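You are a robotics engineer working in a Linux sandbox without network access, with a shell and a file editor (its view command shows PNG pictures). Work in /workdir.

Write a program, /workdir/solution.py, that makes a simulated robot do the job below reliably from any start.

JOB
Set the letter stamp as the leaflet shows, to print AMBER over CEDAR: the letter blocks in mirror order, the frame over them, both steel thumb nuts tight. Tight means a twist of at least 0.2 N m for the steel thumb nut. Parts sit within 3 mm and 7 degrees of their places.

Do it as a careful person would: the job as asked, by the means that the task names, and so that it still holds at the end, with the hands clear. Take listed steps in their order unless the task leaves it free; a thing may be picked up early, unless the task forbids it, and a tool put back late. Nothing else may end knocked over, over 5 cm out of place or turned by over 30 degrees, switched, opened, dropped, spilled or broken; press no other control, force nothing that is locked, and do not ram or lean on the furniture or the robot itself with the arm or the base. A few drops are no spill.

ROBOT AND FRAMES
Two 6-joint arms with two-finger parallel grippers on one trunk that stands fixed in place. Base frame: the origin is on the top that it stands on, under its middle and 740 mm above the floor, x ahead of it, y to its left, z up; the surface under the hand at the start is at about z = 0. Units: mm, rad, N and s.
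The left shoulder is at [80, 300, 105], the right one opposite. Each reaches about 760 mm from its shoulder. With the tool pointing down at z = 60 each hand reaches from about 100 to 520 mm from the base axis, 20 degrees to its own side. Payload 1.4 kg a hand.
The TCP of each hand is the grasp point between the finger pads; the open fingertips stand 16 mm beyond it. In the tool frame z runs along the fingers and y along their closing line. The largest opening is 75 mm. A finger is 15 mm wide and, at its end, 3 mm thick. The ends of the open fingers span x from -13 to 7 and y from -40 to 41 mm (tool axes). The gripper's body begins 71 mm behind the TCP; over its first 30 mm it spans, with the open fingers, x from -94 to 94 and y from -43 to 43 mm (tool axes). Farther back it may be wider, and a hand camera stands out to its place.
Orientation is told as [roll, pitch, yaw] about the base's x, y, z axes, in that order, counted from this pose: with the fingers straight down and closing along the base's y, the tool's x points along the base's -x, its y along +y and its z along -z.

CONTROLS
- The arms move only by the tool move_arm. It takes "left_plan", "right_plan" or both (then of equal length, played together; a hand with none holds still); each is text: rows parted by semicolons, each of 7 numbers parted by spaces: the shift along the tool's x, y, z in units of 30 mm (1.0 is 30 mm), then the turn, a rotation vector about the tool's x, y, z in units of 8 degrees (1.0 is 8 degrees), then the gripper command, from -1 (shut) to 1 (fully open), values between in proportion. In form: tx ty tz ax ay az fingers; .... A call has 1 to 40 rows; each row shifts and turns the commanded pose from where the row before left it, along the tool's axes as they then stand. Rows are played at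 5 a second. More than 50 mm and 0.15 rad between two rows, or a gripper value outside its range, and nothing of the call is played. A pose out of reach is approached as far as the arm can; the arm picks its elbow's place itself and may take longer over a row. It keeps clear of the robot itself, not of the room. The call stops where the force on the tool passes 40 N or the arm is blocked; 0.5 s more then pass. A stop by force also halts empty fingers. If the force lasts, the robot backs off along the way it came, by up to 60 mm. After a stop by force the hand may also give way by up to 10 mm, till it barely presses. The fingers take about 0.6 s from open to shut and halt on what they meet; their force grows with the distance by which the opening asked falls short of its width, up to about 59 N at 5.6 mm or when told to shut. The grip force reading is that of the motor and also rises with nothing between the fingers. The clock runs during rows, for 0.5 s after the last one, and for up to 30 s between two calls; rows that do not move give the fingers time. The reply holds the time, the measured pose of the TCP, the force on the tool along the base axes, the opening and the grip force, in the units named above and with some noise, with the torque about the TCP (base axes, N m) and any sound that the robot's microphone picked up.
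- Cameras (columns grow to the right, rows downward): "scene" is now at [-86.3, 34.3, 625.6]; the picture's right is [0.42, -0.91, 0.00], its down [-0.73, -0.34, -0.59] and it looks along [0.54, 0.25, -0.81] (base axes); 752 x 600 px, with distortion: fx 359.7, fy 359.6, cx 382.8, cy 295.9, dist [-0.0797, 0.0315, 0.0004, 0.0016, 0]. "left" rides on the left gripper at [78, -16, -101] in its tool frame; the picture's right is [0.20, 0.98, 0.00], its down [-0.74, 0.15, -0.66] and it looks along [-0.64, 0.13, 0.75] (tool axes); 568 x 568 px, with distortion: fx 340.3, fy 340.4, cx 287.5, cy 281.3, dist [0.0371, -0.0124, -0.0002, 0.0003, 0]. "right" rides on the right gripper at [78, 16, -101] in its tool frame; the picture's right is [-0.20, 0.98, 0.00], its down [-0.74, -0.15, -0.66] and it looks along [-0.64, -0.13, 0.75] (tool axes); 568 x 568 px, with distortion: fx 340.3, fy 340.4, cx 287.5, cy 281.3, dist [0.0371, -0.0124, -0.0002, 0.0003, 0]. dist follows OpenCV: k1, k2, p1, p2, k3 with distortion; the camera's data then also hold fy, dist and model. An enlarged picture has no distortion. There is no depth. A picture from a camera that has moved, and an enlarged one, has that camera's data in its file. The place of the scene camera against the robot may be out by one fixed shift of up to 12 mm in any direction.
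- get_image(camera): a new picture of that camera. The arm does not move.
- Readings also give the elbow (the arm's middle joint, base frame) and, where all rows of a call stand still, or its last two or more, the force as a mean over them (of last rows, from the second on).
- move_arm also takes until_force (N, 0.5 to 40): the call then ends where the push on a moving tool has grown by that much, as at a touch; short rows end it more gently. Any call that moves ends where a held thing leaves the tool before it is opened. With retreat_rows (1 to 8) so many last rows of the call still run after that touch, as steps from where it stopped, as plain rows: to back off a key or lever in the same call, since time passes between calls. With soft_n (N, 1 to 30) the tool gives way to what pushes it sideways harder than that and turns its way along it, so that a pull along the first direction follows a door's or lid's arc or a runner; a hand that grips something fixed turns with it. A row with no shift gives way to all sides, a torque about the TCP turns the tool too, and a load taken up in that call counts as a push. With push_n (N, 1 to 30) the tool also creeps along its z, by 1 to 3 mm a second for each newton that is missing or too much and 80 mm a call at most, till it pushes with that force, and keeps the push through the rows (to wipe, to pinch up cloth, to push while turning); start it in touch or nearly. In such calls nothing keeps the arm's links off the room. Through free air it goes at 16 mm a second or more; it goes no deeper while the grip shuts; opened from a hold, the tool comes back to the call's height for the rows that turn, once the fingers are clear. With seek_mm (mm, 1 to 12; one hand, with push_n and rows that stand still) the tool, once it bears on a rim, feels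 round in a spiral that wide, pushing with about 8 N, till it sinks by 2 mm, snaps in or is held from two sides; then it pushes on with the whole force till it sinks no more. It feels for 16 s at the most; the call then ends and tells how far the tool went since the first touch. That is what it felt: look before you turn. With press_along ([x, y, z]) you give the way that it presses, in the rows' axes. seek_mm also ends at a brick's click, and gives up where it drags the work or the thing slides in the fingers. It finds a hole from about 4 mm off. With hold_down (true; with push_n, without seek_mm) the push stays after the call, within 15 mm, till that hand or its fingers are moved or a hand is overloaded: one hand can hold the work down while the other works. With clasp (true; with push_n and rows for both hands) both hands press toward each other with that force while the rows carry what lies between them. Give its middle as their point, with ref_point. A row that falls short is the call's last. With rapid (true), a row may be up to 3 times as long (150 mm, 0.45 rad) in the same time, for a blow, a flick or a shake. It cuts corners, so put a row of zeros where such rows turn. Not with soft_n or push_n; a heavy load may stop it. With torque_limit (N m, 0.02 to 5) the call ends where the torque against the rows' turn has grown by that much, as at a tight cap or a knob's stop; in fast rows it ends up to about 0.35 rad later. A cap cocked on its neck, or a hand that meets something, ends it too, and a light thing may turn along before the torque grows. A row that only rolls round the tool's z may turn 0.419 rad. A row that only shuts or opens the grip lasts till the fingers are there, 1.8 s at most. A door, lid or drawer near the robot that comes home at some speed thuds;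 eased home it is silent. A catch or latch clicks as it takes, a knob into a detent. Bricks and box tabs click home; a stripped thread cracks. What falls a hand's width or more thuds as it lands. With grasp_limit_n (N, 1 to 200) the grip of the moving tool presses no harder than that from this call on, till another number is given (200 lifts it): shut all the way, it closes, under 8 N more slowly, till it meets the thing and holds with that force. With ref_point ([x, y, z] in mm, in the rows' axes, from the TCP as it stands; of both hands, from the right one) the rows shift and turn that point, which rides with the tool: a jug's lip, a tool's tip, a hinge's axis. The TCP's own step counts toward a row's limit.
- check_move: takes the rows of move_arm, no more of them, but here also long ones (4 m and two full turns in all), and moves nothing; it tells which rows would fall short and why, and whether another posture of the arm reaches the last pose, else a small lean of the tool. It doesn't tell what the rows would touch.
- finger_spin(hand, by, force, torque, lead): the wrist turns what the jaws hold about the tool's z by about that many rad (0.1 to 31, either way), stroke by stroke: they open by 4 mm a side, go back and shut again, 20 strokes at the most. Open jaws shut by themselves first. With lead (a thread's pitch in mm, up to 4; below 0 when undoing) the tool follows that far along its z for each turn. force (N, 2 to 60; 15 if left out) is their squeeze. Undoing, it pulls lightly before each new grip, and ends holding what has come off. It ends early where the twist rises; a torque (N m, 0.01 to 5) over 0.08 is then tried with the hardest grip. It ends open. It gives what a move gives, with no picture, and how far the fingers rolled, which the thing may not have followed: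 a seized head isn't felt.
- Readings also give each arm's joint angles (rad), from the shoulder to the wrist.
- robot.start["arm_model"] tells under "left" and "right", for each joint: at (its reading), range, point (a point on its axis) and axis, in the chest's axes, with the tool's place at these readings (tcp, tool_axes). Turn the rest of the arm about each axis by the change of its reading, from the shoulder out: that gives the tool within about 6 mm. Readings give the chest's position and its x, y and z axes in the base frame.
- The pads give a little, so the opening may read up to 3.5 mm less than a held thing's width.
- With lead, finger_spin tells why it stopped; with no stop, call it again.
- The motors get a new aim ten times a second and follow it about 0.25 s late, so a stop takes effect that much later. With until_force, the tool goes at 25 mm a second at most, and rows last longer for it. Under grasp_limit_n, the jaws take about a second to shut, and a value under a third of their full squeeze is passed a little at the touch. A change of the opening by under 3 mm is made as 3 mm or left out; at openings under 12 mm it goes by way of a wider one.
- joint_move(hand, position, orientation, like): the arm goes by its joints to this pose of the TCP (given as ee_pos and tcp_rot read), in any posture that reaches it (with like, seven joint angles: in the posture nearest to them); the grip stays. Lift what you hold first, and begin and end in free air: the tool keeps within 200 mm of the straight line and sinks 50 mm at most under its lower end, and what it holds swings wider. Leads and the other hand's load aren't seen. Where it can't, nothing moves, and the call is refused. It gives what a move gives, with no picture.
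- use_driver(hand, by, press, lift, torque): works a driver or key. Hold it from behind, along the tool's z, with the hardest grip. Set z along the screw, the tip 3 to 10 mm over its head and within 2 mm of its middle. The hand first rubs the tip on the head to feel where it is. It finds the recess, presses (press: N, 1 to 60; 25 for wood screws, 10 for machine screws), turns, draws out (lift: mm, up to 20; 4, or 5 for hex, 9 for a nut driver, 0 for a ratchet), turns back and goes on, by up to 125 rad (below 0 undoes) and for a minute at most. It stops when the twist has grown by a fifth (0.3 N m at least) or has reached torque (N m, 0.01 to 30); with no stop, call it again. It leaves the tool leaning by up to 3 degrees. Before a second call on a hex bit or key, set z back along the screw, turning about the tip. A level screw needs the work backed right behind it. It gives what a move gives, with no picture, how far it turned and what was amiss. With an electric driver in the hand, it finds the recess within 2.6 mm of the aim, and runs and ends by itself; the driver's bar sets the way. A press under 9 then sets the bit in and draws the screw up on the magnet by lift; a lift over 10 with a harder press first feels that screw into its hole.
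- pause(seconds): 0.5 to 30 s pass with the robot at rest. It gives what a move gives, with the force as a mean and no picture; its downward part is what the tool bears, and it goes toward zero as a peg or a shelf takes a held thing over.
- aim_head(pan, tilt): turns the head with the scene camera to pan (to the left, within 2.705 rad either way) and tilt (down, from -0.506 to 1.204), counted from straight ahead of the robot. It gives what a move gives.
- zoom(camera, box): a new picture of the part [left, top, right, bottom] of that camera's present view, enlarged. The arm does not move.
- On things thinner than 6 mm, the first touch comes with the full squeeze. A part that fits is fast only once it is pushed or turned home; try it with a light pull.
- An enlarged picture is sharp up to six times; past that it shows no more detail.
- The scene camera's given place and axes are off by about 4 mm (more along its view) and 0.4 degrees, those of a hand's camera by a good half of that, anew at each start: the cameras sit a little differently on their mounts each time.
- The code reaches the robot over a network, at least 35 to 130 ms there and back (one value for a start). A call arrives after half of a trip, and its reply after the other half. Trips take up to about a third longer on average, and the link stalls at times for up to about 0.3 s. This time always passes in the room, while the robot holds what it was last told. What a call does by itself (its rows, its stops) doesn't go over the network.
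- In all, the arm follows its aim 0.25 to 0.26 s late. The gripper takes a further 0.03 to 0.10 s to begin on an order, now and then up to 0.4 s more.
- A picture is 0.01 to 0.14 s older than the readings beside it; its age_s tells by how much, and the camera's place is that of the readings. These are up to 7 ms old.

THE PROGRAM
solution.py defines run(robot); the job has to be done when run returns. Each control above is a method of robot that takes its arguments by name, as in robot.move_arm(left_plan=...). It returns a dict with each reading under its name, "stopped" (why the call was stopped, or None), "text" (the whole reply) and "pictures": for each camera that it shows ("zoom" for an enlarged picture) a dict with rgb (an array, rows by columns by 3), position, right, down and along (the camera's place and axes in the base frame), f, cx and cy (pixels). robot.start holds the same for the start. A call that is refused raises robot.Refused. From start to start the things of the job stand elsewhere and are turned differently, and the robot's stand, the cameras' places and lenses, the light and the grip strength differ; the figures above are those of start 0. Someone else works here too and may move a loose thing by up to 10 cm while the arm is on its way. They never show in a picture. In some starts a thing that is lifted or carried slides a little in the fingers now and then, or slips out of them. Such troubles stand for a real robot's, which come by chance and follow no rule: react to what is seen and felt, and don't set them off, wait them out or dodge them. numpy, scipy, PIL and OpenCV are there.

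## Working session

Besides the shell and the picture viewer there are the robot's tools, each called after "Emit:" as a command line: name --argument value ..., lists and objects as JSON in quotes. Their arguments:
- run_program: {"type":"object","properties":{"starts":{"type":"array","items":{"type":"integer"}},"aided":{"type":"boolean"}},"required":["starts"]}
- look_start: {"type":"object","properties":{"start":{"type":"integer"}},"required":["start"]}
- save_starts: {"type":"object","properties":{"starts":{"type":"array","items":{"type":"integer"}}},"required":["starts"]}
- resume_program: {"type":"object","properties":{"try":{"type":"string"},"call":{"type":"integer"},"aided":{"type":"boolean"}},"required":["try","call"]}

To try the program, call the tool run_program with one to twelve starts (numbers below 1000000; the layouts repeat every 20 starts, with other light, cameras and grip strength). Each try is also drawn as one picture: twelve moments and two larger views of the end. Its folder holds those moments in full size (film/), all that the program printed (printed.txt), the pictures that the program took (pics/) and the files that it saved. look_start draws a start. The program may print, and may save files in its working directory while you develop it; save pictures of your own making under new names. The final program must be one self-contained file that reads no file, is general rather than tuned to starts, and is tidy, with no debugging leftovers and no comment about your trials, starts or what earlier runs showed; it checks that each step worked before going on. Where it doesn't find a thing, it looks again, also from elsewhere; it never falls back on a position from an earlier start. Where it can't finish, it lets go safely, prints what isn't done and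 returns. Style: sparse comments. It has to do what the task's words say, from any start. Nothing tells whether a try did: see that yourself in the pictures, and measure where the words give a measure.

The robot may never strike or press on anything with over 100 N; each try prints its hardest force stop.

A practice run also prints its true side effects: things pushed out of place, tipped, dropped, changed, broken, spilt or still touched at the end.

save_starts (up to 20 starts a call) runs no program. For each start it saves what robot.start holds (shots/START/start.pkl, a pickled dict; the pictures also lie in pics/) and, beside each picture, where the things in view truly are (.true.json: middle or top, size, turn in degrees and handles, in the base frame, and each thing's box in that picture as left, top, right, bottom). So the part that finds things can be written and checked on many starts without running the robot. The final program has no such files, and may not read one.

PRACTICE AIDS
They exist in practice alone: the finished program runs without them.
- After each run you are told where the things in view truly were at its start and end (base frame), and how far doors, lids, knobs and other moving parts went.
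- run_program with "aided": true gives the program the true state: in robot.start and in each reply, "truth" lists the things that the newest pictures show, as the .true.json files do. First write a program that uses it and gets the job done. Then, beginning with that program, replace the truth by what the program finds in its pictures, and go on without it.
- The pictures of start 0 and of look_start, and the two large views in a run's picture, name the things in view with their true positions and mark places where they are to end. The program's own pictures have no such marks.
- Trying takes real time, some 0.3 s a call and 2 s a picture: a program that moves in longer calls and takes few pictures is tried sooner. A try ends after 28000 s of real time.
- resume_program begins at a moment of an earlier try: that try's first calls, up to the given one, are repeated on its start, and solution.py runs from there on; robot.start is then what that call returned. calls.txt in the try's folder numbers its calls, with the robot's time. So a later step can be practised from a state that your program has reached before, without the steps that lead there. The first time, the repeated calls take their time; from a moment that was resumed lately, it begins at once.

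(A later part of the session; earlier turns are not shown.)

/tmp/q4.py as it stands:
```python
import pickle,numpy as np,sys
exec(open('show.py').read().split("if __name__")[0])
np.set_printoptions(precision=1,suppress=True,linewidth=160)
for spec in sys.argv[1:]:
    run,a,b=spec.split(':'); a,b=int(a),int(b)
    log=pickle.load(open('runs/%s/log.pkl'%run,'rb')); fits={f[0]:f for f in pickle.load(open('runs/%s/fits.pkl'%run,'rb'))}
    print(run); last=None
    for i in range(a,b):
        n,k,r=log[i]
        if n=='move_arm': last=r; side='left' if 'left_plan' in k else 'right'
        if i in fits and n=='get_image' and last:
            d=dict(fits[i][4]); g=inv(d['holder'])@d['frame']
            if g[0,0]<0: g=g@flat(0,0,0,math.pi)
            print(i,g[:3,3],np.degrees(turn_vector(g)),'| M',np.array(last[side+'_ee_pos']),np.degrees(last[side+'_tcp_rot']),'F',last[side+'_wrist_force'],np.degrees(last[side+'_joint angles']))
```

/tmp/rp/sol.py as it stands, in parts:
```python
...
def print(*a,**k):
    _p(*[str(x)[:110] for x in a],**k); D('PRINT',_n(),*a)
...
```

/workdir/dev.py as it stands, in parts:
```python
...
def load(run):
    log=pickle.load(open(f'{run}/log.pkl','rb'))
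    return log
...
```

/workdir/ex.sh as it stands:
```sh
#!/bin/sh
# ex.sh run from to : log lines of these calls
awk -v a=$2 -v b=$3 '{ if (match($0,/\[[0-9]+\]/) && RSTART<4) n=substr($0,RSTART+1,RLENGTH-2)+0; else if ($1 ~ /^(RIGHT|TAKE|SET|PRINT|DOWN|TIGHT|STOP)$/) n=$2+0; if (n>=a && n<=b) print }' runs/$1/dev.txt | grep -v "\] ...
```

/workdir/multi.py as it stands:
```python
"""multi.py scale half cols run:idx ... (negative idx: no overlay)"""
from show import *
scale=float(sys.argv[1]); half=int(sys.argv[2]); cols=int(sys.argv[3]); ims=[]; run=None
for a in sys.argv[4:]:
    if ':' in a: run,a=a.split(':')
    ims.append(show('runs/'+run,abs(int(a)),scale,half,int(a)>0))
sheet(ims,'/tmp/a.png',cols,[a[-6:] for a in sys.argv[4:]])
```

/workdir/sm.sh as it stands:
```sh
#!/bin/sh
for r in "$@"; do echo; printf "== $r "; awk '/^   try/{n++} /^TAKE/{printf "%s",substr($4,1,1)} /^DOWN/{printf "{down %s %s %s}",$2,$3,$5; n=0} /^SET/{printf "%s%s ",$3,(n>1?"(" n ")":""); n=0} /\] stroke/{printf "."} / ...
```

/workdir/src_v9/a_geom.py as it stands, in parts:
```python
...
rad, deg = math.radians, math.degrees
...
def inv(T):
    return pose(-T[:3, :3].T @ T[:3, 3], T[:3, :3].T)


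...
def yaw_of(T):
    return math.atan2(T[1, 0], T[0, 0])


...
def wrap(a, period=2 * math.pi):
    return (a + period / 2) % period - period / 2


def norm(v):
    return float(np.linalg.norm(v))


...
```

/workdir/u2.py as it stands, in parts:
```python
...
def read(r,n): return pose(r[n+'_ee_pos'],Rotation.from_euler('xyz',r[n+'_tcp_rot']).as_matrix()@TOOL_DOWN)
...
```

Emit:
run_program --starts '[49,50,51,52,53,54,55,56]'

```text
start 49: the program ran to its end; ended at 1282 s after 604 calls; force stops 0; side effects: none; picture: runs/047_start49/film.png
truly, at the start (base frame, mm): brass letter holder middle [198.0, 38.0, 21.0], turned 95.0 degrees; letter a middle [350.0, 277.0, 19.0], turned -89.0 degrees; letter a middle [351.0, 235.0, 19.0], turned -89.0 degrees; letter b middle [351.0, 193.0, 19.0], turned -89.0 degrees; letter c middle [352.0, 151.0, 19.0], turned -89.0 degrees; letter d middle [352.0, 109.0, 19.0], turned -89.0 degrees; letter e middle [353.0, 67.0, 19.0], turned -89.0 degrees; letter e middle [354.0, 26.0, 19.0], turned -89.0 degrees; letter m middle [307.0, 193.0, 19.0], turned -89.0 degrees; letter r middle [308.0, 109.0, 19.0], turned -89.0 degrees; letter r middle [309.0, 67.0, 19.0], turned -89.0 degrees; locking frame middle [409.0, 212.0, 21.0], turned -89.0 degrees; steel thumb nut middle [411.0, 94.0, 14.0], turned 91.0 degrees; steel thumb nut middle [411.0, 36.0, 14.0], turned 91.0 degrees; end cup middle [373.0, -260.0, 11.0], turned -90.0 degrees; mould pipe middle [383.0, -175.0, 50.0], turned -90.0 degrees
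truly, at the end (base frame, mm): brass letter holder middle [198.0, 38.0, 21.0], turned 95.0 degrees; letter a middle [217.0, 25.0, 25.0], turned 96.0 degrees; letter a middle [178.0, 67.0, 25.0], turned 96.0 degrees; letter b middle [181.0, 37.0, 25.0], turned 96.0 degrees; letter c middle [212.0, 71.0, 25.0], turned 95.0 degrees; letter d middle [215.0, 40.0, 25.0], turned 95.0 degrees; letter e middle [182.0, 21.0, 25.0], turned 95.0 degrees; letter e middle [214.0, 55.0, 25.0], turned 95.0 degrees; letter m middle [180.0, 52.0, 25.0], turned 96.0 degrees; letter r middle [184.0, 6.0, 25.0], turned 95.0 degrees; letter r middle [218.0, 9.0, 25.0], turned 95.0 degrees; locking frame middle [198.0, 38.0, 24.0], turned -85.0 degrees; steel thumb nut middle [204.0, -25.0, 35.0], turned 78.0 degrees; steel thumb nut middle [192.0, 102.0, 35.0], turned 75.0 degrees; cross divider middle [246.0, 440.0, 29.0], turned -90.0 degrees; cross divider middle [280.0, 440.0, 29.0], turned -90.0 degrees
Done: the stamp is set and both nuts are tight.
calls 605 pics 223

start 50: the program ran to its end; ended at 1199 s after 580 calls; force stops 0; side effects: none; picture: runs/047_start50/film.png
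truly, at the start (base frame, mm): brass letter holder middle [174.0, -24.0, 21.0], turned -35.0 degrees; letter a middle [400.0, 112.0, 19.0], turned -94.0 degrees; letter a middle [397.0, 70.0, 19.0], turned -94.0 degrees; letter b middle [394.0, 28.0, 19.0], turned -94.0 degrees; letter c middle [391.0, -14.0, 19.0], turned -94.0 degrees; letter d middle [388.0, -56.0, 19.0], turned -94.0 degrees; letter e middle [385.0, -98.0, 19.0], turned -94.0 degrees; letter e middle [383.0, -140.0, 19.0], turned -94.0 degrees; letter m middle [350.0, 31.0, 19.0], turned -94.0 degrees; letter r middle [344.0, -53.0, 19.0], turned -94.0 degrees; letter r middle [342.0, -95.0, 19.0], turned -94.0 degrees; locking frame middle [453.0, 42.0, 21.0], turned -94.0 degrees; steel thumb nut middle [445.0, -76.0, 14.0], turned 86.0 degrees; steel thumb nut middle [441.0, -134.0, 14.0], turned 86.0 degrees; mould pipe middle [433.0, -225.0, 50.0], turned -90.0 degrees; mould pipe middle [343.0, -225.0, 50.0], turned -90.0 degrees
truly, at the end (base frame, mm): brass letter holder middle [174.0, -24.0, 21.0], turned -35.0 degrees; letter a middle [152.0, -29.0, 25.0], turned -35.0 degrees; letter a middle [209.0, -28.0, 25.0], turned -35.0 degrees; letter b middle [184.0, -10.0, 25.0], turned -35.0 degrees; letter c middle [190.0, -56.0, 25.0], turned -35.0 degrees; letter d middle [164.0, -38.0, 25.0], turned -35.0 degrees; letter e middle [177.0, -47.0, 25.0], turned -35.0 degrees; letter e middle [171.0, -2.0, 25.0], turned -35.0 degrees; letter m middle [197.0, -19.0, 25.0], turned -34.0 degrees; letter r middle [158.0, 7.0, 25.0], turned -35.0 degrees; letter r middle [139.0, -20.0, 25.0], turned -34.0 degrees; locking frame middle [175.0, -24.0, 24.0], turned -34.0 degrees; steel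 thumb nut middle [227.0, -60.0, 35.0], turned 63.0 degrees; steel thumb nut middle [121.0, 12.0, 35.0], turned 97.0 degrees; cross divider middle [262.0, 390.0, 29.0], turned -90.0 degrees; cross divider middle [228.0, 390.0, 29.0], turned -90.0 degrees
Done: the stamp is set and both nuts are tight.
calls 581 pics 202

start 51: the program ran to its end; ended at 1378 s after 625 calls; force stops 0; side effects: none; picture: runs/047_start51/film.png
truly, at the start (base frame, mm): brass letter holder middle [246.0, 77.0, 21.0], turned -78.0 degrees; letter a middle [393.0, 52.0, 19.0], turned -88.0 degrees; letter a middle [395.0, 10.0, 19.0], turned -88.0 degrees; letter b middle [396.0, -32.0, 19.0], turned -88.0 degrees; letter c middle [397.0, -74.0, 19.0], turned -88.0 degrees; letter d middle [399.0, -116.0, 19.0], turned -88.0 degrees; letter e middle [400.0, -158.0, 19.0], turned -88.0 degrees; letter e middle [402.0, -200.0, 19.0], turned -88.0 degrees; letter m middle [352.0, -34.0, 19.0], turned -88.0 degrees; letter r middle [355.0, -118.0, 19.0], turned -88.0 degrees; letter r middle [356.0, -160.0, 19.0], turned -88.0 degrees; locking frame middle [454.0, -13.0, 21.0], turned -88.0 degrees; steel thumb nut middle [457.0, -131.0, 14.0], turned 92.0 degrees; steel thumb nut middle [459.0, -188.0, 14.0], turned 92.0 degrees; long divider middle [398.0, 290.0, 29.0], turned -90.0 degrees; mould pipe middle [433.0, -325.0, 50.0], turned -90.0 degrees
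truly, at the end (base frame, mm): brass letter holder middle [246.0, 77.0, 21.0], turned -78.0 degrees; letter a middle [226.0, 89.0, 25.0], turned -78.0 degrees; letter a middle [269.0, 50.0, 25.0], turned -78.0 degrees; letter b middle [262.0, 81.0, 25.0], turned -78.0 degrees; letter c middle [236.0, 43.0, 25.0], turned -78.0 degrees; letter d middle [229.0, 74.0, 25.0], turned -78.0 degrees; letter e middle [259.0, 96.0, 25.0], turned -77.0 degrees; letter e middle [232.0, 58.0, 25.0], turned -78.0 degrees; letter m middle [266.0, 65.0, 25.0], turned -78.0 degrees; letter r middle [256.0, 111.0, 25.0], turned -77.0 degrees; letter r middle [222.0, 104.0, 25.0], turned -78.0 degrees; locking frame middle [246.0, 77.0, 24.0], turned -78.0 degrees; steel thumb nut middle [259.0, 15.0, 35.0], turned 115.0 degrees; steel thumb nut middle [232.0, 140.0, 35.0], turned -65.0 degrees; mould pipe middle [253.0, -325.0, 50.0], turned -90.0 degrees; mould pipe middle [343.0, -325.0, 50.0], turned -90.0 degrees
Done: the stamp is set and both nuts are tight.
calls 626 pics 236

start 52: the program ran to its end; ended at 1624 s after 768 calls; force stops 0; side effects: none; picture: runs/047_start52/film.png
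truly, at the start (base frame, mm): brass letter holder middle [230.0, -42.0, 21.0], turned -58.0 degrees; letter a middle [412.0, 191.0, 19.0], turned -91.0 degrees; letter a middle [411.0, 149.0, 19.0], turned -91.0 degrees; letter b middle [411.0, 107.0, 19.0], turned -91.0 degrees; letter c middle [410.0, 65.0, 19.0], turned -91.0 degrees; letter d middle [409.0, 23.0, 19.0], turned -91.0 degrees; letter e middle [408.0, -19.0, 19.0], turned -91.0 degrees; letter e middle [408.0, -61.0, 19.0], turned -91.0 degrees; letter m middle [367.0, 108.0, 19.0], turned -91.0 degrees; letter r middle [365.0, 24.0, 19.0], turned -91.0 degrees; letter r middle [364.0, -18.0, 19.0], turned -91.0 degrees; locking frame middle [469.0, 124.0, 21.0], turned -91.0 degrees; steel thumb nut middle [467.0, 6.0, 14.0], turned 89.0 degrees; steel thumb nut middle [466.0, -52.0, 14.0], turned 89.0 degrees; mould pipe middle [433.0, -225.0, 50.0], turned -90.0 degrees; mould pipe middle [343.0, -225.0, 50.0], turned -90.0 degrees
truly, at the end (base frame, mm): brass letter holder middle [230.0, -42.0, 21.0], turned -59.0 degrees; letter a middle [261.0, -60.0, 25.0], turned -60.0 degrees; letter a middle [207.0, -38.0, 25.0], turned -58.0 degrees; letter b middle [244.0, -33.0, 25.0], turned -59.0 degrees; letter c middle [232.0, -77.0, 25.0], turned -58.0 degrees; letter d middle [215.0, -51.0, 25.0], turned -58.0 degrees; letter e middle [236.0, -20.0, 25.0], turned -59.0 degrees; letter e middle [223.0, -64.0, 25.0], turned -58.0 degrees; letter m middle [252.0, -46.0, 25.0], turned -59.0 degrees; letter r middle [199.0, -24.0, 25.0], turned -58.0 degrees; letter r middle [228.0, -6.0, 25.0], turned -59.0 degrees; locking frame middle [231.0, -42.0, 24.0], turned -59.0 degrees; steel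 thumb nut middle [196.0, 12.0, 35.0], turned 71.0 degrees; steel thumb nut middle [263.0, -97.0, 35.0], turned 70.0 degrees; cross divider middle [228.0, 390.0, 29.0], turned -90.0 degrees; cross divider middle [262.0, 390.0, 29.0], turned -90.0 degrees
Looking again: the nut is not where it was
Done: the stamp is set and both nuts are tight.
calls 769 pics 309

start 53: the program ran to its end; ended at 1453 s after 672 calls; force stops 0; side effects: none; picture: runs/047_start53/film.png
truly, at the start (base frame, mm): brass letter holder middle [259.0, 16.0, 21.0], turned 88.0 degrees; letter a middle [392.0, 103.0, 19.0], turned -89.0 degrees; letter a middle [393.0, 61.0, 19.0], turned -89.0 degrees; letter b middle [393.0, 19.0, 19.0], turned -89.0 degrees; letter c middle [394.0, -23.0, 19.0], turned -89.0 degrees; letter d middle [395.0, -65.0, 19.0], turned -89.0 degrees; letter e middle [396.0, -107.0, 19.0], turned -89.0 degrees; letter e middle [397.0, -149.0, 19.0], turned -89.0 degrees; letter m middle [350.0, 18.0, 19.0], turned -89.0 degrees; letter r middle [351.0, -66.0, 19.0], turned -89.0 degrees; letter r middle [352.0, -108.0, 19.0], turned -89.0 degrees; locking frame middle [451.0, 38.0, 21.0], turned -89.0 degrees; steel thumb nut middle [454.0, -80.0, 14.0], turned 91.0 degrees; steel thumb nut middle [455.0, -138.0, 14.0], turned 91.0 degrees; mould pipe middle [433.0, -325.0, 50.0], turned -90.0 degrees; long divider middle [398.0, 290.0, 29.0], turned -90.0 degrees
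truly, at the end (base frame, mm): brass letter holder middle [263.0, -44.0, 21.0], turned 94.0 degrees; letter a middle [281.0, -58.0, 25.0], turned 94.0 degrees; letter a middle [243.0, -14.0, 25.0], turned 95.0 degrees; letter b middle [246.0, -45.0, 25.0], turned 94.0 degrees; letter c middle [277.0, -11.0, 25.0], turned 94.0 degrees; letter d middle [280.0, -42.0, 25.0], turned 94.0 degrees; letter e middle [247.0, -61.0, 25.0], turned 94.0 degrees; letter e middle [278.0, -26.0, 25.0], turned 94.0 degrees; letter m middle [245.0, -29.0, 25.0], turned 94.0 degrees; letter r middle [282.0, -73.0, 25.0], turned 93.0 degrees; letter r middle [248.0, -76.0, 25.0], turned 94.0 degrees; locking frame middle [263.0, -44.0, 24.0], turned -86.0 degrees; steel thumb nut middle [258.0, 20.0, 35.0], turned -3.0 degrees; steel thumb nut middle [267.0, -107.0, 35.0], turned 73.0 degrees; mould pipe middle [253.0, -325.0, 50.0], turned -90.0 degrees; mould pipe middle [343.0, -325.0, 50.0], turned -90.0 degrees
Looking again: the nut is not where it was
Looking again: the nut was not gripped
Done: the stamp is set and both nuts are tight.
calls 673 pics 258

start 54: the program ran to its end; ended at 1219 s after 558 calls; force stops 0; side effects: none; picture: runs/047_start54/film.png
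truly, at the start (base frame, mm): brass letter holder middle [203.0, -4.0, 21.0], turned -36.0 degrees; letter a middle [387.0, 183.0, 19.0], turned -89.0 degrees; letter a middle [389.0, 141.0, 19.0], turned -89.0 degrees; letter b middle [390.0, 99.0, 19.0], turned -89.0 degrees; letter c middle [391.0, 57.0, 19.0], turned -89.0 degrees; letter d middle [392.0, 15.0, 19.0], turned -89.0 degrees; letter e middle [393.0, -27.0, 19.0], turned -89.0 degrees; letter e middle [394.0, -69.0, 19.0], turned -89.0 degrees; letter m middle [346.0, 98.0, 19.0], turned -89.0 degrees; letter r middle [348.0, 14.0, 19.0], turned -89.0 degrees; letter r middle [349.0, -28.0, 19.0], turned -89.0 degrees; locking frame middle [447.0, 118.0, 21.0], turned -89.0 degrees; steel thumb nut middle [450.0, 0.0, 14.0], turned 91.0 degrees; steel thumb nut middle [452.0, -58.0, 14.0], turned 91.0 degrees; mould pipe middle [433.0, -225.0, 50.0], turned -90.0 degrees; mould pipe middle [343.0, -225.0, 50.0], turned -90.0 degrees
truly, at the end (base frame, mm): brass letter holder middle [203.0, -4.0, 21.0], turned -35.0 degrees; letter a middle [181.0, -9.0, 25.0], turned -34.0 degrees; letter a middle [239.0, -8.0, 25.0], turned -36.0 degrees; letter b middle [213.0, 10.0, 25.0], turned -35.0 degrees; letter c middle [219.0, -36.0, 25.0], turned -36.0 degrees; letter d middle [193.0, -18.0, 25.0], turned -35.0 degrees; letter e middle [201.0, 19.0, 25.0], turned -35.0 degrees; letter e middle [206.0, -27.0, 25.0], turned -36.0 degrees; letter m middle [226.0, 1.0, 25.0], turned -35.0 degrees; letter r middle [188.0, 28.0, 25.0], turned -35.0 degrees; letter r middle [168.0, 0.0, 25.0], turned -35.0 degrees; locking frame middle [203.0, -3.0, 24.0], turned -35.0 degrees; steel thumb nut middle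 [151.0, 33.0, 35.0], turned 66.0 degrees; steel thumb nut middle [255.0, -41.0, 35.0], turned 66.0 degrees; cross divider middle [228.0, 390.0, 29.0], turned -90.0 degrees; cross divider middle [262.0, 390.0, 29.0], turned -90.0 degrees
Looking again: the nut is not where it was
Looking again: the nut is not on its stud
Done: the stamp is set and both nuts are tight.
calls 559 pics 212

start 55: the program ran to its end; ended at 1554 s after 734 calls; force stops 0; side effects: none; picture: runs/047_start55/film.png
truly, at the start (base frame, mm): brass letter holder middle [148.0, -1.0, 21.0], turned 107.0 degrees; letter a middle [380.0, 176.0, 19.0], turned -89.0 degrees; letter a middle [381.0, 134.0, 19.0], turned -89.0 degrees; letter b middle [381.0, 92.0, 19.0], turned -89.0 degrees; letter c middle [382.0, 50.0, 19.0], turned -89.0 degrees; letter d middle [382.0, 8.0, 19.0], turned -89.0 degrees; letter e middle [383.0, -34.0, 19.0], turned -89.0 degrees; letter e middle [384.0, -76.0, 19.0], turned -89.0 degrees; letter m middle [337.0, 91.0, 19.0], turned -89.0 degrees; letter r middle [338.0, 7.0, 19.0], turned -89.0 degrees; letter r middle [339.0, -35.0, 19.0], turned -89.0 degrees; locking frame middle [439.0, 111.0, 21.0], turned -89.0 degrees; steel thumb nut middle [441.0, -7.0, 14.0], turned 91.0 degrees; steel thumb nut middle [441.0, -65.0, 14.0], turned 91.0 degrees; mould pipe middle [433.0, -225.0, 50.0], turned -90.0 degrees; mould pipe middle [343.0, -225.0, 50.0], turned -90.0 degrees
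truly, at the end (base frame, mm): brass letter holder middle [150.0, -2.0, 21.0], turned 107.0 degrees; letter a middle [171.0, -11.0, 25.0], turned 107.0 degrees; letter a middle [124.0, 23.0, 25.0], turned 107.0 degrees; letter b middle [134.0, -7.0, 25.0], turned 107.0 degrees; letter c middle [157.0, 33.0, 25.0], turned 107.0 degrees; letter d middle [166.0, 3.0, 25.0], turned 107.0 degrees; letter e middle [138.0, -21.0, 25.0], turned 107.0 degrees; letter e middle [161.0, 19.0, 25.0], turned 107.0 degrees; letter m middle [129.0, 8.0, 25.0], turned 107.0 degrees; letter r middle [143.0, -36.0, 25.0], turned 107.0 degrees; letter r middle [175.0, -26.0, 25.0], turned 107.0 degrees; locking frame middle [150.0, -2.0, 24.0], turned -73.0 degrees; steel thumb nut middle [130.0, 60.0, 35.0], turned 57.0 degrees; steel thumb nut middle [169.0, -63.0, 35.0], turned 61.0 degrees; cross divider middle [228.0, 390.0, 29.0], turned -90.0 degrees; cross divider middle [262.0, 390.0, 29.0], turned -90.0 degrees
Looking again: the frame does not sit in its place
Done: the stamp is set and both nuts are tight.
calls 735 pics 284

start 56: the program ran to its end; ended at 1373 s after 647 calls; force stops 0; side effects: none; picture: runs/047_start56/film.png
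truly, at the start (base frame, mm): brass letter holder middle [255.0, 16.0, 21.0], turned -94.0 degrees; letter a middle [413.0, 141.0, 19.0], turned -91.0 degrees; letter a middle [413.0, 99.0, 19.0], turned -91.0 degrees; letter b middle [412.0, 57.0, 19.0], turned -91.0 degrees; letter c middle [411.0, 15.0, 19.0], turned -91.0 degrees; letter d middle [411.0, -27.0, 19.0], turned -91.0 degrees; letter e middle [410.0, -69.0, 19.0], turned -91.0 degrees; letter e middle [409.0, -111.0, 19.0], turned -91.0 degrees; letter m middle [368.0, 58.0, 19.0], turned -91.0 degrees; letter r middle [367.0, -26.0, 19.0], turned -91.0 degrees; letter r middle [366.0, -68.0, 19.0], turned -91.0 degrees; locking frame middle [470.0, 74.0, 21.0], turned -91.0 degrees; steel thumb nut middle [468.0, -44.0, 14.0], turned 89.0 degrees; steel thumb nut middle [467.0, -102.0, 14.0], turned 89.0 degrees; mould pipe middle [433.0, -225.0, 50.0], turned -90.0 degrees; mould pipe middle [343.0, -225.0, 50.0], turned -90.0 degrees
truly, at the end (base frame, mm): brass letter holder middle [256.0, 16.0, 21.0], turned -92.0 degrees; letter a middle [272.0, -16.0, 25.0], turned -92.0 degrees; letter a middle [240.0, 32.0, 25.0], turned -92.0 degrees; letter b middle [274.0, 15.0, 25.0], turned -92.0 degrees; letter c middle [238.0, -14.0, 25.0], turned -92.0 degrees; letter d middle [239.0, 17.0, 25.0], turned -92.0 degrees; letter e middle [274.0, 31.0, 25.0], turned -92.0 degrees; letter e middle [239.0, 1.0, 25.0], turned -92.0 degrees; letter m middle [273.0, -1.0, 25.0], turned -92.0 degrees; letter r middle [275.0, 47.0, 25.0], turned -92.0 degrees; letter r middle [241.0, 48.0, 25.0], turned -92.0 degrees; locking frame middle [256.0, 16.0, 24.0], turned -92.0 degrees; steel thumb nut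 middle [259.0, 80.0, 35.0], turned 64.0 degrees; steel thumb nut middle [254.0, -48.0, 35.0], turned 65.0 degrees; cross divider middle [262.0, 390.0, 29.0], turned -90.0 degrees; cross divider middle [228.0, 390.0, 29.0], turned -90.0 degrees
Done: the stamp is set and both nuts are tight.
calls 648 pics 259
```

```bash
cd /workdir && ./sm.sh 047_start49 047_start50 047_start51 047_start52 047_start53 047_start54 047_start55 047_start56; grep survey runs/047_start53/dev.txt | grep -o "holder([^)]*)"; grep -n "sight.*holder" runs/047_start53/dev.txt | head -4 | cut -c1-140; for s in 49 50 51 52 53 54 55 56; do echo $s $(grep -B1 -A0 "^TIGHT" runs/047_start$s/dev.txt | grep twist | awk '{print $3}'); done
```

```text
== 047_start49 l{down 21 R 0.0}lR l{down 57 E 0.0}lE lB lM lA l{down 161 R 0.0}lR lA lD l{down 244 E 0.0}lE lC lframe frame lnut .............
     STOP 447 stopped in row 6 (left hand): the torque grew by the amount asked; the commanded pose is now the me
.T lnut .............
     STOP 568 stopped in row 8 (left hand): the torque grew by the amount asked; the commanded pose is now the me
.T 
   PRINT 604 Done: the stamp is set and both nuts are tight.

== 047_start50 rR rE rB rM rA rR lA lD rE rC lframe frame rnut ..........................
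     STOP 432 stopped in row 3 (right hand): the torque grew by the amount asked; the commanded pose is now the m
.T rnut .............
     STOP 546 stopped in row 8 (right hand): the torque grew by the amount asked; the commanded pose is now the m
.T 
   PRINT 580 Done: the stamp is set and both nuts are tight.

== 047_start51 rR rE rB rM(2) rA rR rA rD rE(2) rC rframe(5) frame rnut ...................
     STOP 474 stopped in row 3 (left hand): the torque grew by the amount asked; the commanded pose is now the me
.T rnut .............
     STOP 597 stopped in row 8 (right hand): the torque grew by the amount asked; the commanded pose is now the m
.T 
   PRINT 625 Done: the stamp is set and both nuts are tight.

== 047_start52 lA lM lB lE lR lC r{down 210 E 4.4}r{down 272 E 3.8}rE lD lA lR <up 380 letter><up 384 letter>l{down 392 fallen slid}rC lframe frame l
   PRINT 483 Looking again: the nut is not where it was
frame lnut(2) .............
     STOP 616 stopped in row 7 (left hand): the torque grew by the amount asked; the commanded pose is now the me
.T rnut .............
     STOP 742 stopped in row 9 (right hand): the torque grew by the amount asked; the commanded pose is now the m
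.T 
   PRINT 768 Done: the stamp is set and both nuts are tight.

== 047_start53 rR rE r{down 68 B 0.0}rB r{down 99 M 0.0}rM l{down 141 A 0.0}lA l{down 174 C 0.0}lC rE r{down 237 D 0.0}rD r{down 272 A 0.0}rA r{down 307 R 0.0}rR rframe frame rnut .............
     STOP 472 stopped in row 8 (right hand): the torque grew by the amount asked; the commanded pose is now the m
.T r
   PRINT 488 Looking again: the nut is not where it was
rnut .............
     STOP 607 stopped in row 17 (right hand): the torque grew by the amount asked; the commanded pose is now the 
.
   PRINT 616 Looking again: the nut was not gripped

     STOP 640 stopped in row 3 (left hand): the torque grew by the amount asked; the commanded pose is now the me
.T 
   PRINT 672 Done: the stamp is set and both nuts are tight.

== 047_start54 lA lM lB lE lR lC lE lD lA lR lframe frame lnut .............
     STOP 369 stopped in row 7 (left hand): the torque grew by the amount asked; the commanded pose is now the me
.T r
   PRINT 397 Looking again: the nut is not where it was
lnut ............
   PRINT 503 Looking again: the nut is not on its stud
.
     STOP 533 stopped in row 8 (left hand): the torque grew by the amount asked; the commanded pose is now the me
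.T 
   PRINT 558 Done: the stamp is set and both nuts are tight.

== 047_start55 l{down 22 R 0.0}lR l{down 55 E 0.0}lE l{down 92 B 0.0}lB l{down 131 M 0.0}lM l{down 163 A 0.0}lA l{down 200 R 0.0}lR lA l{down 265 D 0.0}lD r{down 302 E 0.0}rE(3) l{down 357 C 0.0}lC l
   PRINT 435 Looking again: the frame does not sit in its place
rframe(2) frame rnut .............
     STOP 576 stopped in row 7 (right hand): the torque grew by the amount asked; the commanded pose is now the m
.T lnut .............
     STOP 698 stopped in row 8 (left hand): the torque grew by the amount asked; the commanded pose is now the me
.T 
   PRINT 734 Done: the stamp is set and both nuts are tight.

== 047_start56 lA lM lB lE(2) lR lC rE rD lA lR(2) lframe frame r{down 381 nut 0.5}rnut .............
     STOP 493 stopped in row 7 (right hand): the torque grew by the amount asked; the commanded pose is now the m
.T rnut .............
     STOP 620 stopped in row 8 (right hand): the torque grew by the amount asked; the commanded pose is now the m
.T 
   PRINT 647 Done: the stamp is set and both nuts are tight.

holder(252.5,19.7,0.0,88)
holder(255.2,11.6,0.0,86)
holder(258.5,9.5,0.0,87)
holder(254.4,-47.7,0.0,92)
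holder(255.7,-48.8,0.0,92)
4:  [9] sight head holder (array([ 5.92, -0.28, -0.09,  0.08,  0.23,  0.98]), 0.87, 402) 0.6
19:  [25] sight right holder (array([-6.54,  4.2 , -1.22,  0.58, -0.28, -0.12]), 0.97, 102) 0.1
20:  [26] sight right holder (array([-0.13,  0.22,  0.17,  0.24,  0.22,  0.05]), 0.99, 188) 0.1
22:  [28] sight right holder (array([-0.89,  1.06,  0.05,  0.39, -0.1 ,  0.01]), 0.98, 225) 0.1
49 0.55 0.49
50 0.45 0.4
51 0.42 0.42
52 0.47 0.43
53 0.45 0.43
54 0.49 0.43
55 0.47 0.51
56 0.46 0.49
```

```bash
cd /workdir && cat > /tmp/q9.py <<'EOF'
import pickle,numpy as np,sys
exec(open('show.py').read().split("if __name__")[0])
last=None
for f in pickle.load(open('runs/%s/fits.pkl'%sys.argv[1],'rb')):
    d=dict(f[4]); g=inv(d['tray'])@d['holder']; c=np.r_[g[:2,3],deg(yaw_of(g))]
    if last is None or norm(c[:2]-last[:2])>4 or abs(wrap(c[2]-last[2],360))>3: print(f[0],c.round(),end='; '); last=c
EOF
./py /tmp/q9.py 047_start53; echo; ./ex.sh 047_start53 468 500 130 | grep -v "\] seat\|twist"; ./ex.sh 047_start53 600 622 130 | grep -v "\] seat\|twist"
```

```text
8 [ -28. -400.   89.]; 9 [ -42. -145.   -3.]; 10 [ -42. -145.  177.]; 614 [ -26. -144.  179.]; 626 [  17. -143. -177.]; 
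 [468] sight right holder [0.93, -0.51, 0.68, 0.05, 0.57, 1.2 ]), 0.88, 259) 0.5
 [470] sight right holder [0.06, -0.15, 0.03, -0.08, 0.49, 0.3 ]), 0.88, 254) 0.4
 [471] grip 24.4 True
 STOP 472 stopped in row 8 (right hand): the torque grew by the amount asked; the commanded pose is now the measured one clock: 10
 [472] stroke stopped in row 8 (right hand): [-0.1, 1.1, 0.4] -0.1 24.4
 [475] sight right holder [0.73, -0.46, 0.63, 0.07, 0.49, 0.91]), 0.88, 259) 0.7
 [477] sight right holder [0.39, -0.05, 0.12, -0. , 0.1 , 0.16]), 0.88, 249) 0.5
 [478] grip 24.6 True
TIGHT 486
TAKE 486 nut right lean 0
 [488] sight right tray [0.09, -1.8 , -1.23, -0.15, -0.26, 0.06]), 0.92, 52) 0.1
PRINT 488 Looking again: the nut is not where it was
 [496] sight head tray [-0.08, 0.05, 0.41, -0.02, -0.14, 0.01]), 0.97, 211) 0.2
 [497] sight head holder [1.36, -1.09, -0.46, 0.21, 0.4 , 1.41]), 0.83, 722) 2.0
 [498] gather REBMARADECfnLPK {'nut': 1}
 [499] gather REBMARADECfnLPKTn {}
 survey R(240.4,-20.7,12.0,87) E(240.9,-5.2,12.0,87) B(241.4,10.3,12.0,87) M(242.5,26.5,12.0,87) A(243.0,41.7,12.0,88) R(274.3,-22
 [600] stroke None [3.7, 6.6, -0.3] 0.04 24.1
 [603] sight right holder [-0.11, 0.56, 1.24, 0.27, 0.11, -0.24]), 0.92, 323) 0.2
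 [605] sight right holder [-0.28, 0.33, -0.01, 0.09, 0.1 , -0. ]), 0.93, 349) 0.1
 [606] grip 24.8 True
 STOP 607 stopped in row 17 (right hand): the torque grew by the amount asked; the commanded pose is now the measured one clock: 1
 [607] stroke stopped in row 17 (right hand) [-2.9, -4.1, 0.3] -0.14 24.8
 [610] sight right holder [-1.1 , -3.11, 1.96, -0.28, 0.33, -0.12]), 0.86, 177) 0.3
 [612] sight right holder [-0.99, -1.21, 0.79, -0.11, 0.17, -0.05]), 0.85, 162) 0.3
 [614] sight right holder [-2.3 , -16.61, 0.18, -0.1 , 0.38, 1.57]), 0.84, 182) 0.7
 [616] grip 0.0 False
PRINT 616 Looking again: the nut was not gripped
```

```bash
cd /workdir && ./ex.sh 047_start52 476 484 130; echo; ./ex.sh 047_start54 390 398 130;  ./ex.sh 047_start54 494 504 130; echo; ./ex.sh 047_start55 402 436 130 | grep -v "sight"; echo;  ./py /tmp/q4.py 047_start51:275:330 | cut -c1-140
```

```text
 [477] sight left holder [0.47, 0.2 , 0.07, -0. , -0.06, 0.03]), 0.96, 153) 0.1
 [477] settled [0.15 0.05 1.51 -0.34 0.22 -0.23]
 [481] sight left holder [-0.65, -0.46, 0.47, -0. , -0.03, -0.04]), 0.97, 157) 0.1
 [481] seat 10 frame True [0.65 -0.15 4.72 -0.41 0.1 -0.14] 0.97 237 
SET 481 frame
TAKE 481 nut left lean 14
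 [483] sight left tray [2.02, -0.1 , 0.89, 0.29, -0.34, -0.16]), 0.88, 97) 0.1
PRINT 483 Looking again: the nut is not where it was

 [390] twist 0.49
TIGHT 392
 [395] sight right tray [-13.27, 8.09, -13.05, -1.09, 1.26, -0.67]), 0.75, 129) 1.8
TAKE 395 nut right lean 14
 [397] sight right tray [1.2 , -2.37, 3.59, 1.56, 0.82, -0.27]), 0.88, 104) 0.1
PRINT 397 Looking again: the nut is not where it was
 [494] grip 24.5 True
 [495] stroke None [2.1, -2.4, 2.0] 0.0 24.5
 [498] sight left holder [0.5 , -0.04, -0.79, -0.49, -0.16, 0.19]), 0.87, 338) 0.7
 [499] grip 24.8 True
 [500] stroke None [3.1, -4.5, 1.3] 0.08 24.8
 [503] sight left holder [-0.11, -0.39, -0.31, -0.47, -0.12, 0.15]), 0.87, 339) 0.6
PRINT 503 Looking again: the nut is not on its stud

 [402] gather REBMARADECfLPKTnn {}
 survey R(141.0,-32.5,12.0,107) E(136.3,-17.6,12.0,107) B(131.6,-2.7,12.0,107) M(126.9,12.2,12.0,107) A(122.3,27.1,12.0,107) R(173
TAKE 404 frame left lean 0
 [406] find frame [-0.81 -0.05 -0.13 0. 0. 0.06] 0.1
 [408] find frame [0.04 0.3 -0.02 0. 0. 0.08] 0.1
 [408] settled [0.56 -0.16 0.17 0.2 -0.1 -0.07]
 [410] grip 58.4 True
 [411] in_hand frame standing [-1.43 0.15 0.51 0.09 -0.1 0.11] 0.98 252
 [415] in_hand frame [-0.16 0.08 0.71 -0.02 -0.2 0.06] 0.96 249
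 [417] in_hand frame [-0.16 0.08 0.77 -0.07 -0.22 0.07] 0.97 249
 [419] in_hand frame [-0.18 0.11 0.86 -0.1 -0.23 0.08] 0.96 250
 [421] in_hand frame [-0.18 0.07 0.78 -0.17 -0.18 0.05] 0.95 250
 [423] in_hand frame [-0.19 0.12 0.87 -0.19 -0.25 0.08] 0.96 250
 [425] in_hand frame [-0.17 0.1 0.83 -0.22 -0.27 0.08] 0.96 252
 [427] in_hand frame [-0.19 0.12 0.9 -0.25 -0.27 0.08] 0.96 251
 [429] in_hand frame [-0.17 0.08 0.82 -0.29 -0.23 0.06] 0.95 252
 [429] settled [-0.64 -0.08 -0.67 0.09 0.16 -0.03]
 try 430 [-0.7, 0.3, 0.1]
 [431] in_hand frame [-0.17 0.1 0.81 -0.31 -0.3 0.05] 0.94 251
 [435] seat 10 frame False [0.58 -0.21 2.43 -1.57 -0.61 0.24] 0.94 239 
PRINT 435 Looking again: the frame does not sit in its place

047_start51
276 [133.7 184.1  18.2] [  0.   -0.  -10.3] | M [452.5 -10.2  52.2] [-1.9 -9.4 91.9] F [3.2, 2.6, 1.0] [ 38.4  54.1   0.   41.2  77.5  83.6 
278 [133.3 183.8  16.7] [ -0.2  -0.1 -10.5] | M [453.2  -9.1  54. ] [ -1.9 -10.5  92.3] F [3.8, 2.5, 0.7] [ 38.1  53.5   0.   41.8  76.9  82
281 [132.4 185.3  16.8] [  0.1  -0.1 -10.4] | M [454.4  -7.5  35. ] [ -2.1 -10.6  92.5] F [-1.8, -0.7, 0.1] [ 38.2  53.2   0.   46.7  72.1  
284 [ 3.3 -3.1 55.2] [ 0.1 -0.8  0.1] | M [239.9  81.4  75.9] [ -1.1 -10.4 102.6] F [0.0, 1.3, -0.2] [ 66.2  33.6   0.   71.1  66.1  84.7 -3
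285 [ 3.3 -3.2 55.3] [ 0.1 -0.8  0. ] | M [239.9  81.4  75.9] [ -1.1 -10.4 102.6] F [0.0, 1.3, -0.2] [ 66.2  33.6   0.   71.1  66.1  84.7 -3
287 [ 1.7  0.4 45.5] [ 0.2 -0.1  0.3] | M [243.7  83.9  65.4] [ -1.1 -11.  102.8] F [0.8, 4.2, -0.8] [ 65.7  34.3   0.   72.5  63.8  84.3 -3
289 [ 1.9 -0.3 47.8] [-0.1  0.2 -0.1] | M [242.6  85.9  66.1] [ -0.8 -11.3 102.4] F [-0.3, 2.6, -1.3] [ 65.8  34.5   0.   71.9  64.   84.  -
291 [ 0.3  0.5 44.8] [ 0.1 -0.1 -0.2] | M [243.1  88.   62.8] [ -0.9 -11.  102.5] F [0.6, 2.9, 0.0] [ 65.9  35.2   0.   71.5  63.8  84.2 -36
293 [ 0.2  0.8 42.1] [ 0.6  0.2 -0.3] | M [243.3  87.5  58.5] [ -1.4 -11.7 102.6] F [-1.4, 0.9, 13.8] [ 65.9  34.4   0.   73.9  61.5  84.2 -
295 [ 1.1 -0.3 46. ] [ 0.1 -0.3 -0.3] | M [242.1  87.2  63.3] [ -0.8 -11.  102.6] F [0.1, 2.0, 0.7] [ 66.   35.1   0.   71.7  63.9  84.1 -36
297 [-0.1 -1.1 44.4] [-0.1 -0.1  0.2] | M [241.7  88.4  61.9] [ -0.6 -11.2 102.9] F [0.7, 2.7, 0.3] [ 66.   35.2   0.   71.7  63.6  83.8 -36
299 [-0.2  0.6 45.3] [-0.   0.2  0.1] | M [243.3  88.6  62.9] [ -0.7 -11.5 102.8] F [1.2, 2.4, -0.7] [ 65.8  35.2   0.   71.5  63.7  83.6 -3
301 [-0.7  0.6 41.8] [0.1 0.2 0.1] | M [243.1  88.2  58.4] [ -0.9 -11.8 102.9] F [0.2, 1.2, 17.7] [ 65.8  34.7   0.   73.3  61.9  83.6 -36.4
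303 [-1.   0.5 46.6] [-0.1 -0.4  0.1] | M [243.   89.   64.1] [ -0.8 -11.2 102.6] F [1.0, 1.8, 0.2] [ 65.9  35.4   0.   70.9  64.2  84.  -36
305 [ 1.1 -0.3 45.9] [ 0.2 -0.  -0. ] | M [242.6  87.8  63.2] [ -1.  -11.5 102.6] F [-0.5, 0.3, 0.1] [ 65.9  34.6   0.   72.5  63.1  83.9 -3
307 [ 1.1  0.2 41.6] [ 0.6  0.1 -0.1] | M [243.   86.3  57.8] [ -1.3 -12.1 102.7] F [-2.5, -2.6, 18.4] [ 65.7  33.8   0.   75.   60.7  83.8 
309 [ 0.6  0.3 44.7] [0.3 0.  0. ] | M [243.2  86.5  60.5] [ -0.8 -11.8 102.7] F [-0.1, 0.9, -0.8] [ 65.6  34.4   0.   73.4  62.3  83.6 -36.
311 [-0.7 -0.1 44.7] [0.1 0.3 0. ] | M [242.5  87.7  60.7] [ -0.6 -11.7 102.6] F [0.5, 0.3, 0.6] [ 65.7  34.8   0.   72.8  62.7  83.5 -36.3]
313 [ 0.3 -0.  42.2] [ 0.6  0.2 -0.2] | M [242.2  86.9  57.5] [ -1.1 -12.3 102.7] F [-0.4, 1.0, 20.6] [ 65.7  33.8   0.   75.   60.7  83.5 -
315 [-1.9 -0.1 45.2] [ 0.1 -0.  -0.2] | M [241.9  89.3  61.2] [ -0.4 -11.5 102.7] F [1.4, 0.7, 0.7] [ 65.9  35.4   0.   71.7  63.4  83.5 -36
317 [ 0.6 -0.6 42. ] [-0.1 -0.2  0.1] | M [243.   85.4  59. ] [ -0.1 -11.4 102.9] F [1.6, 3.7, -0.9] [ 65.5  35.    0.   72.8  63.1  83.2 -3
319 [ 1.7 -0.2 45.3] [ 0.3  0.  -0. ] | M [243.8  84.   61.6] [ -0.3 -11.6 102.8] F [-0.8, 0.9, -0.4] [ 65.3  34.4   0.   73.1  63.1  83.3 -
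321 [ 0.9  0.  32.8] [ 0.1 -0.   0. ] | M [243.6  84.5  49.4] [ -0.2 -11.6 102.8] F [0.0, 0.1, 0.0] [ 65.3  34.8   0.   75.2  60.6  83.1 -36
325 [ 0.   0.  21.4] [0. 0. 0.] | M [243.6  85.5  63.4] [ -0.1 -11.8 102.9] F [-0.3, 0.2, -0.8] [ 65.3  34.6   0.   72.4  63.5  82.9 -36.9]
328 [ 0.   0.  21.4] [0. 0. 0.] | M [244.3  78.5  99.4] [  0.3   8.2 -77.8] F [0.6, -1.8, 0.2] [ 55.5  19.3   0.   89.7  78.5  93.3 -22.1]
```

```bash
cd /workdir && ./py multi.py 0.75 0 4 047_start53:605 610 612 614 047_start53:488 047_start52:483 047_start54:397 503; ./py - <<'EOF'
import pickle,numpy as np
log=pickle.load(open('/workdir/runs/047_start53/log.pkl','rb'))
for i in range(604,621):
    n,k,r=log[i]
    if n=='move_arm': s='right'; print(i,r.get(s+'_ee_pos'),np.degrees(r[s+'_tcp_rot']).round(),r.get(s+'_wrist_force'),r[s+'_torque'],r.get(s+'_width'),[l for l in r['text'].split('\n') if 'sound' in l])
EOF
```

```text
604 [248.5, 100.2, 61.7] [ -6.  -4. 123.] [-2.1, -3.8, -0.7] [0.01, 0.02, 0.01] 34.0 []
606 [247.8, 99.9, 60.3] [ -6.  -4. 123.] [-0.9, 0.7, -0.3] [-0.13, 0.08, -0.02] 24.8 []
607 [251.6, 100.4, 57.6] [ 5. -3.  1.] [-2.9, -4.1, 0.3] [0.22, 0.0, -0.14] 24.8 []
608 [252.5, 101.3, 59.2] [ 6. -3.  1.] [-1.7, -2.4, -0.1] [-0.04, -0.04, -0.03] 33.8 []
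609 [255.8, 125.1, 61.7] [ -8. -10. 123.] [-0.4, 5.6, 0.7] [-0.01, 0.11, -0.04] 33.6 []
611 [255.1, 123.8, 64.7] [-11. -13. 124.] [-0.8, 10.3, -3.3] [0.1, -0.04, -0.17] 33.4 []
613 [251.2, 106.7, 65.4] [-12. -13. 124.] [0.1, 15.0, 1.1] [0.0, 0.01, -0.18] 33.2 []
615 [244.8, 81.6, 66.7] [-13. -15. 125.] [-0.4, 16.7, 0.6] [0.02, 0.06, -0.21] 33.2 []
616 [234.9, 69.4, 62.9] [-10. -14. 124.] [-4.1, 10.3, -0.3] [0.09, -0.01, -0.02] 0.0 []
617 [234.9, 69.4, 62.9] [-10. -14. 124.] [-4.8, 10.3, 0.1] [0.09, 0.0, -0.03] 0.0 []
618 [237.6, 70.9, 63.8] [-10. -14. 125.] [-2.0, 12.5, 2.1] [0.04, 0.11, -0.04] 6.9 []
619 [235.7, 21.7, 85.6] [ -4.  -4. 122.] [0.2, 0.2, -1.5] [0.05, 0.0, 0.02] 7.3 []
620 [259.5, -351.8, 166.5] [ -0.  -6. -14.] [1.9, -0.5, 1.3] [-0.04, 0.01, 0.0] 7.3 []
```

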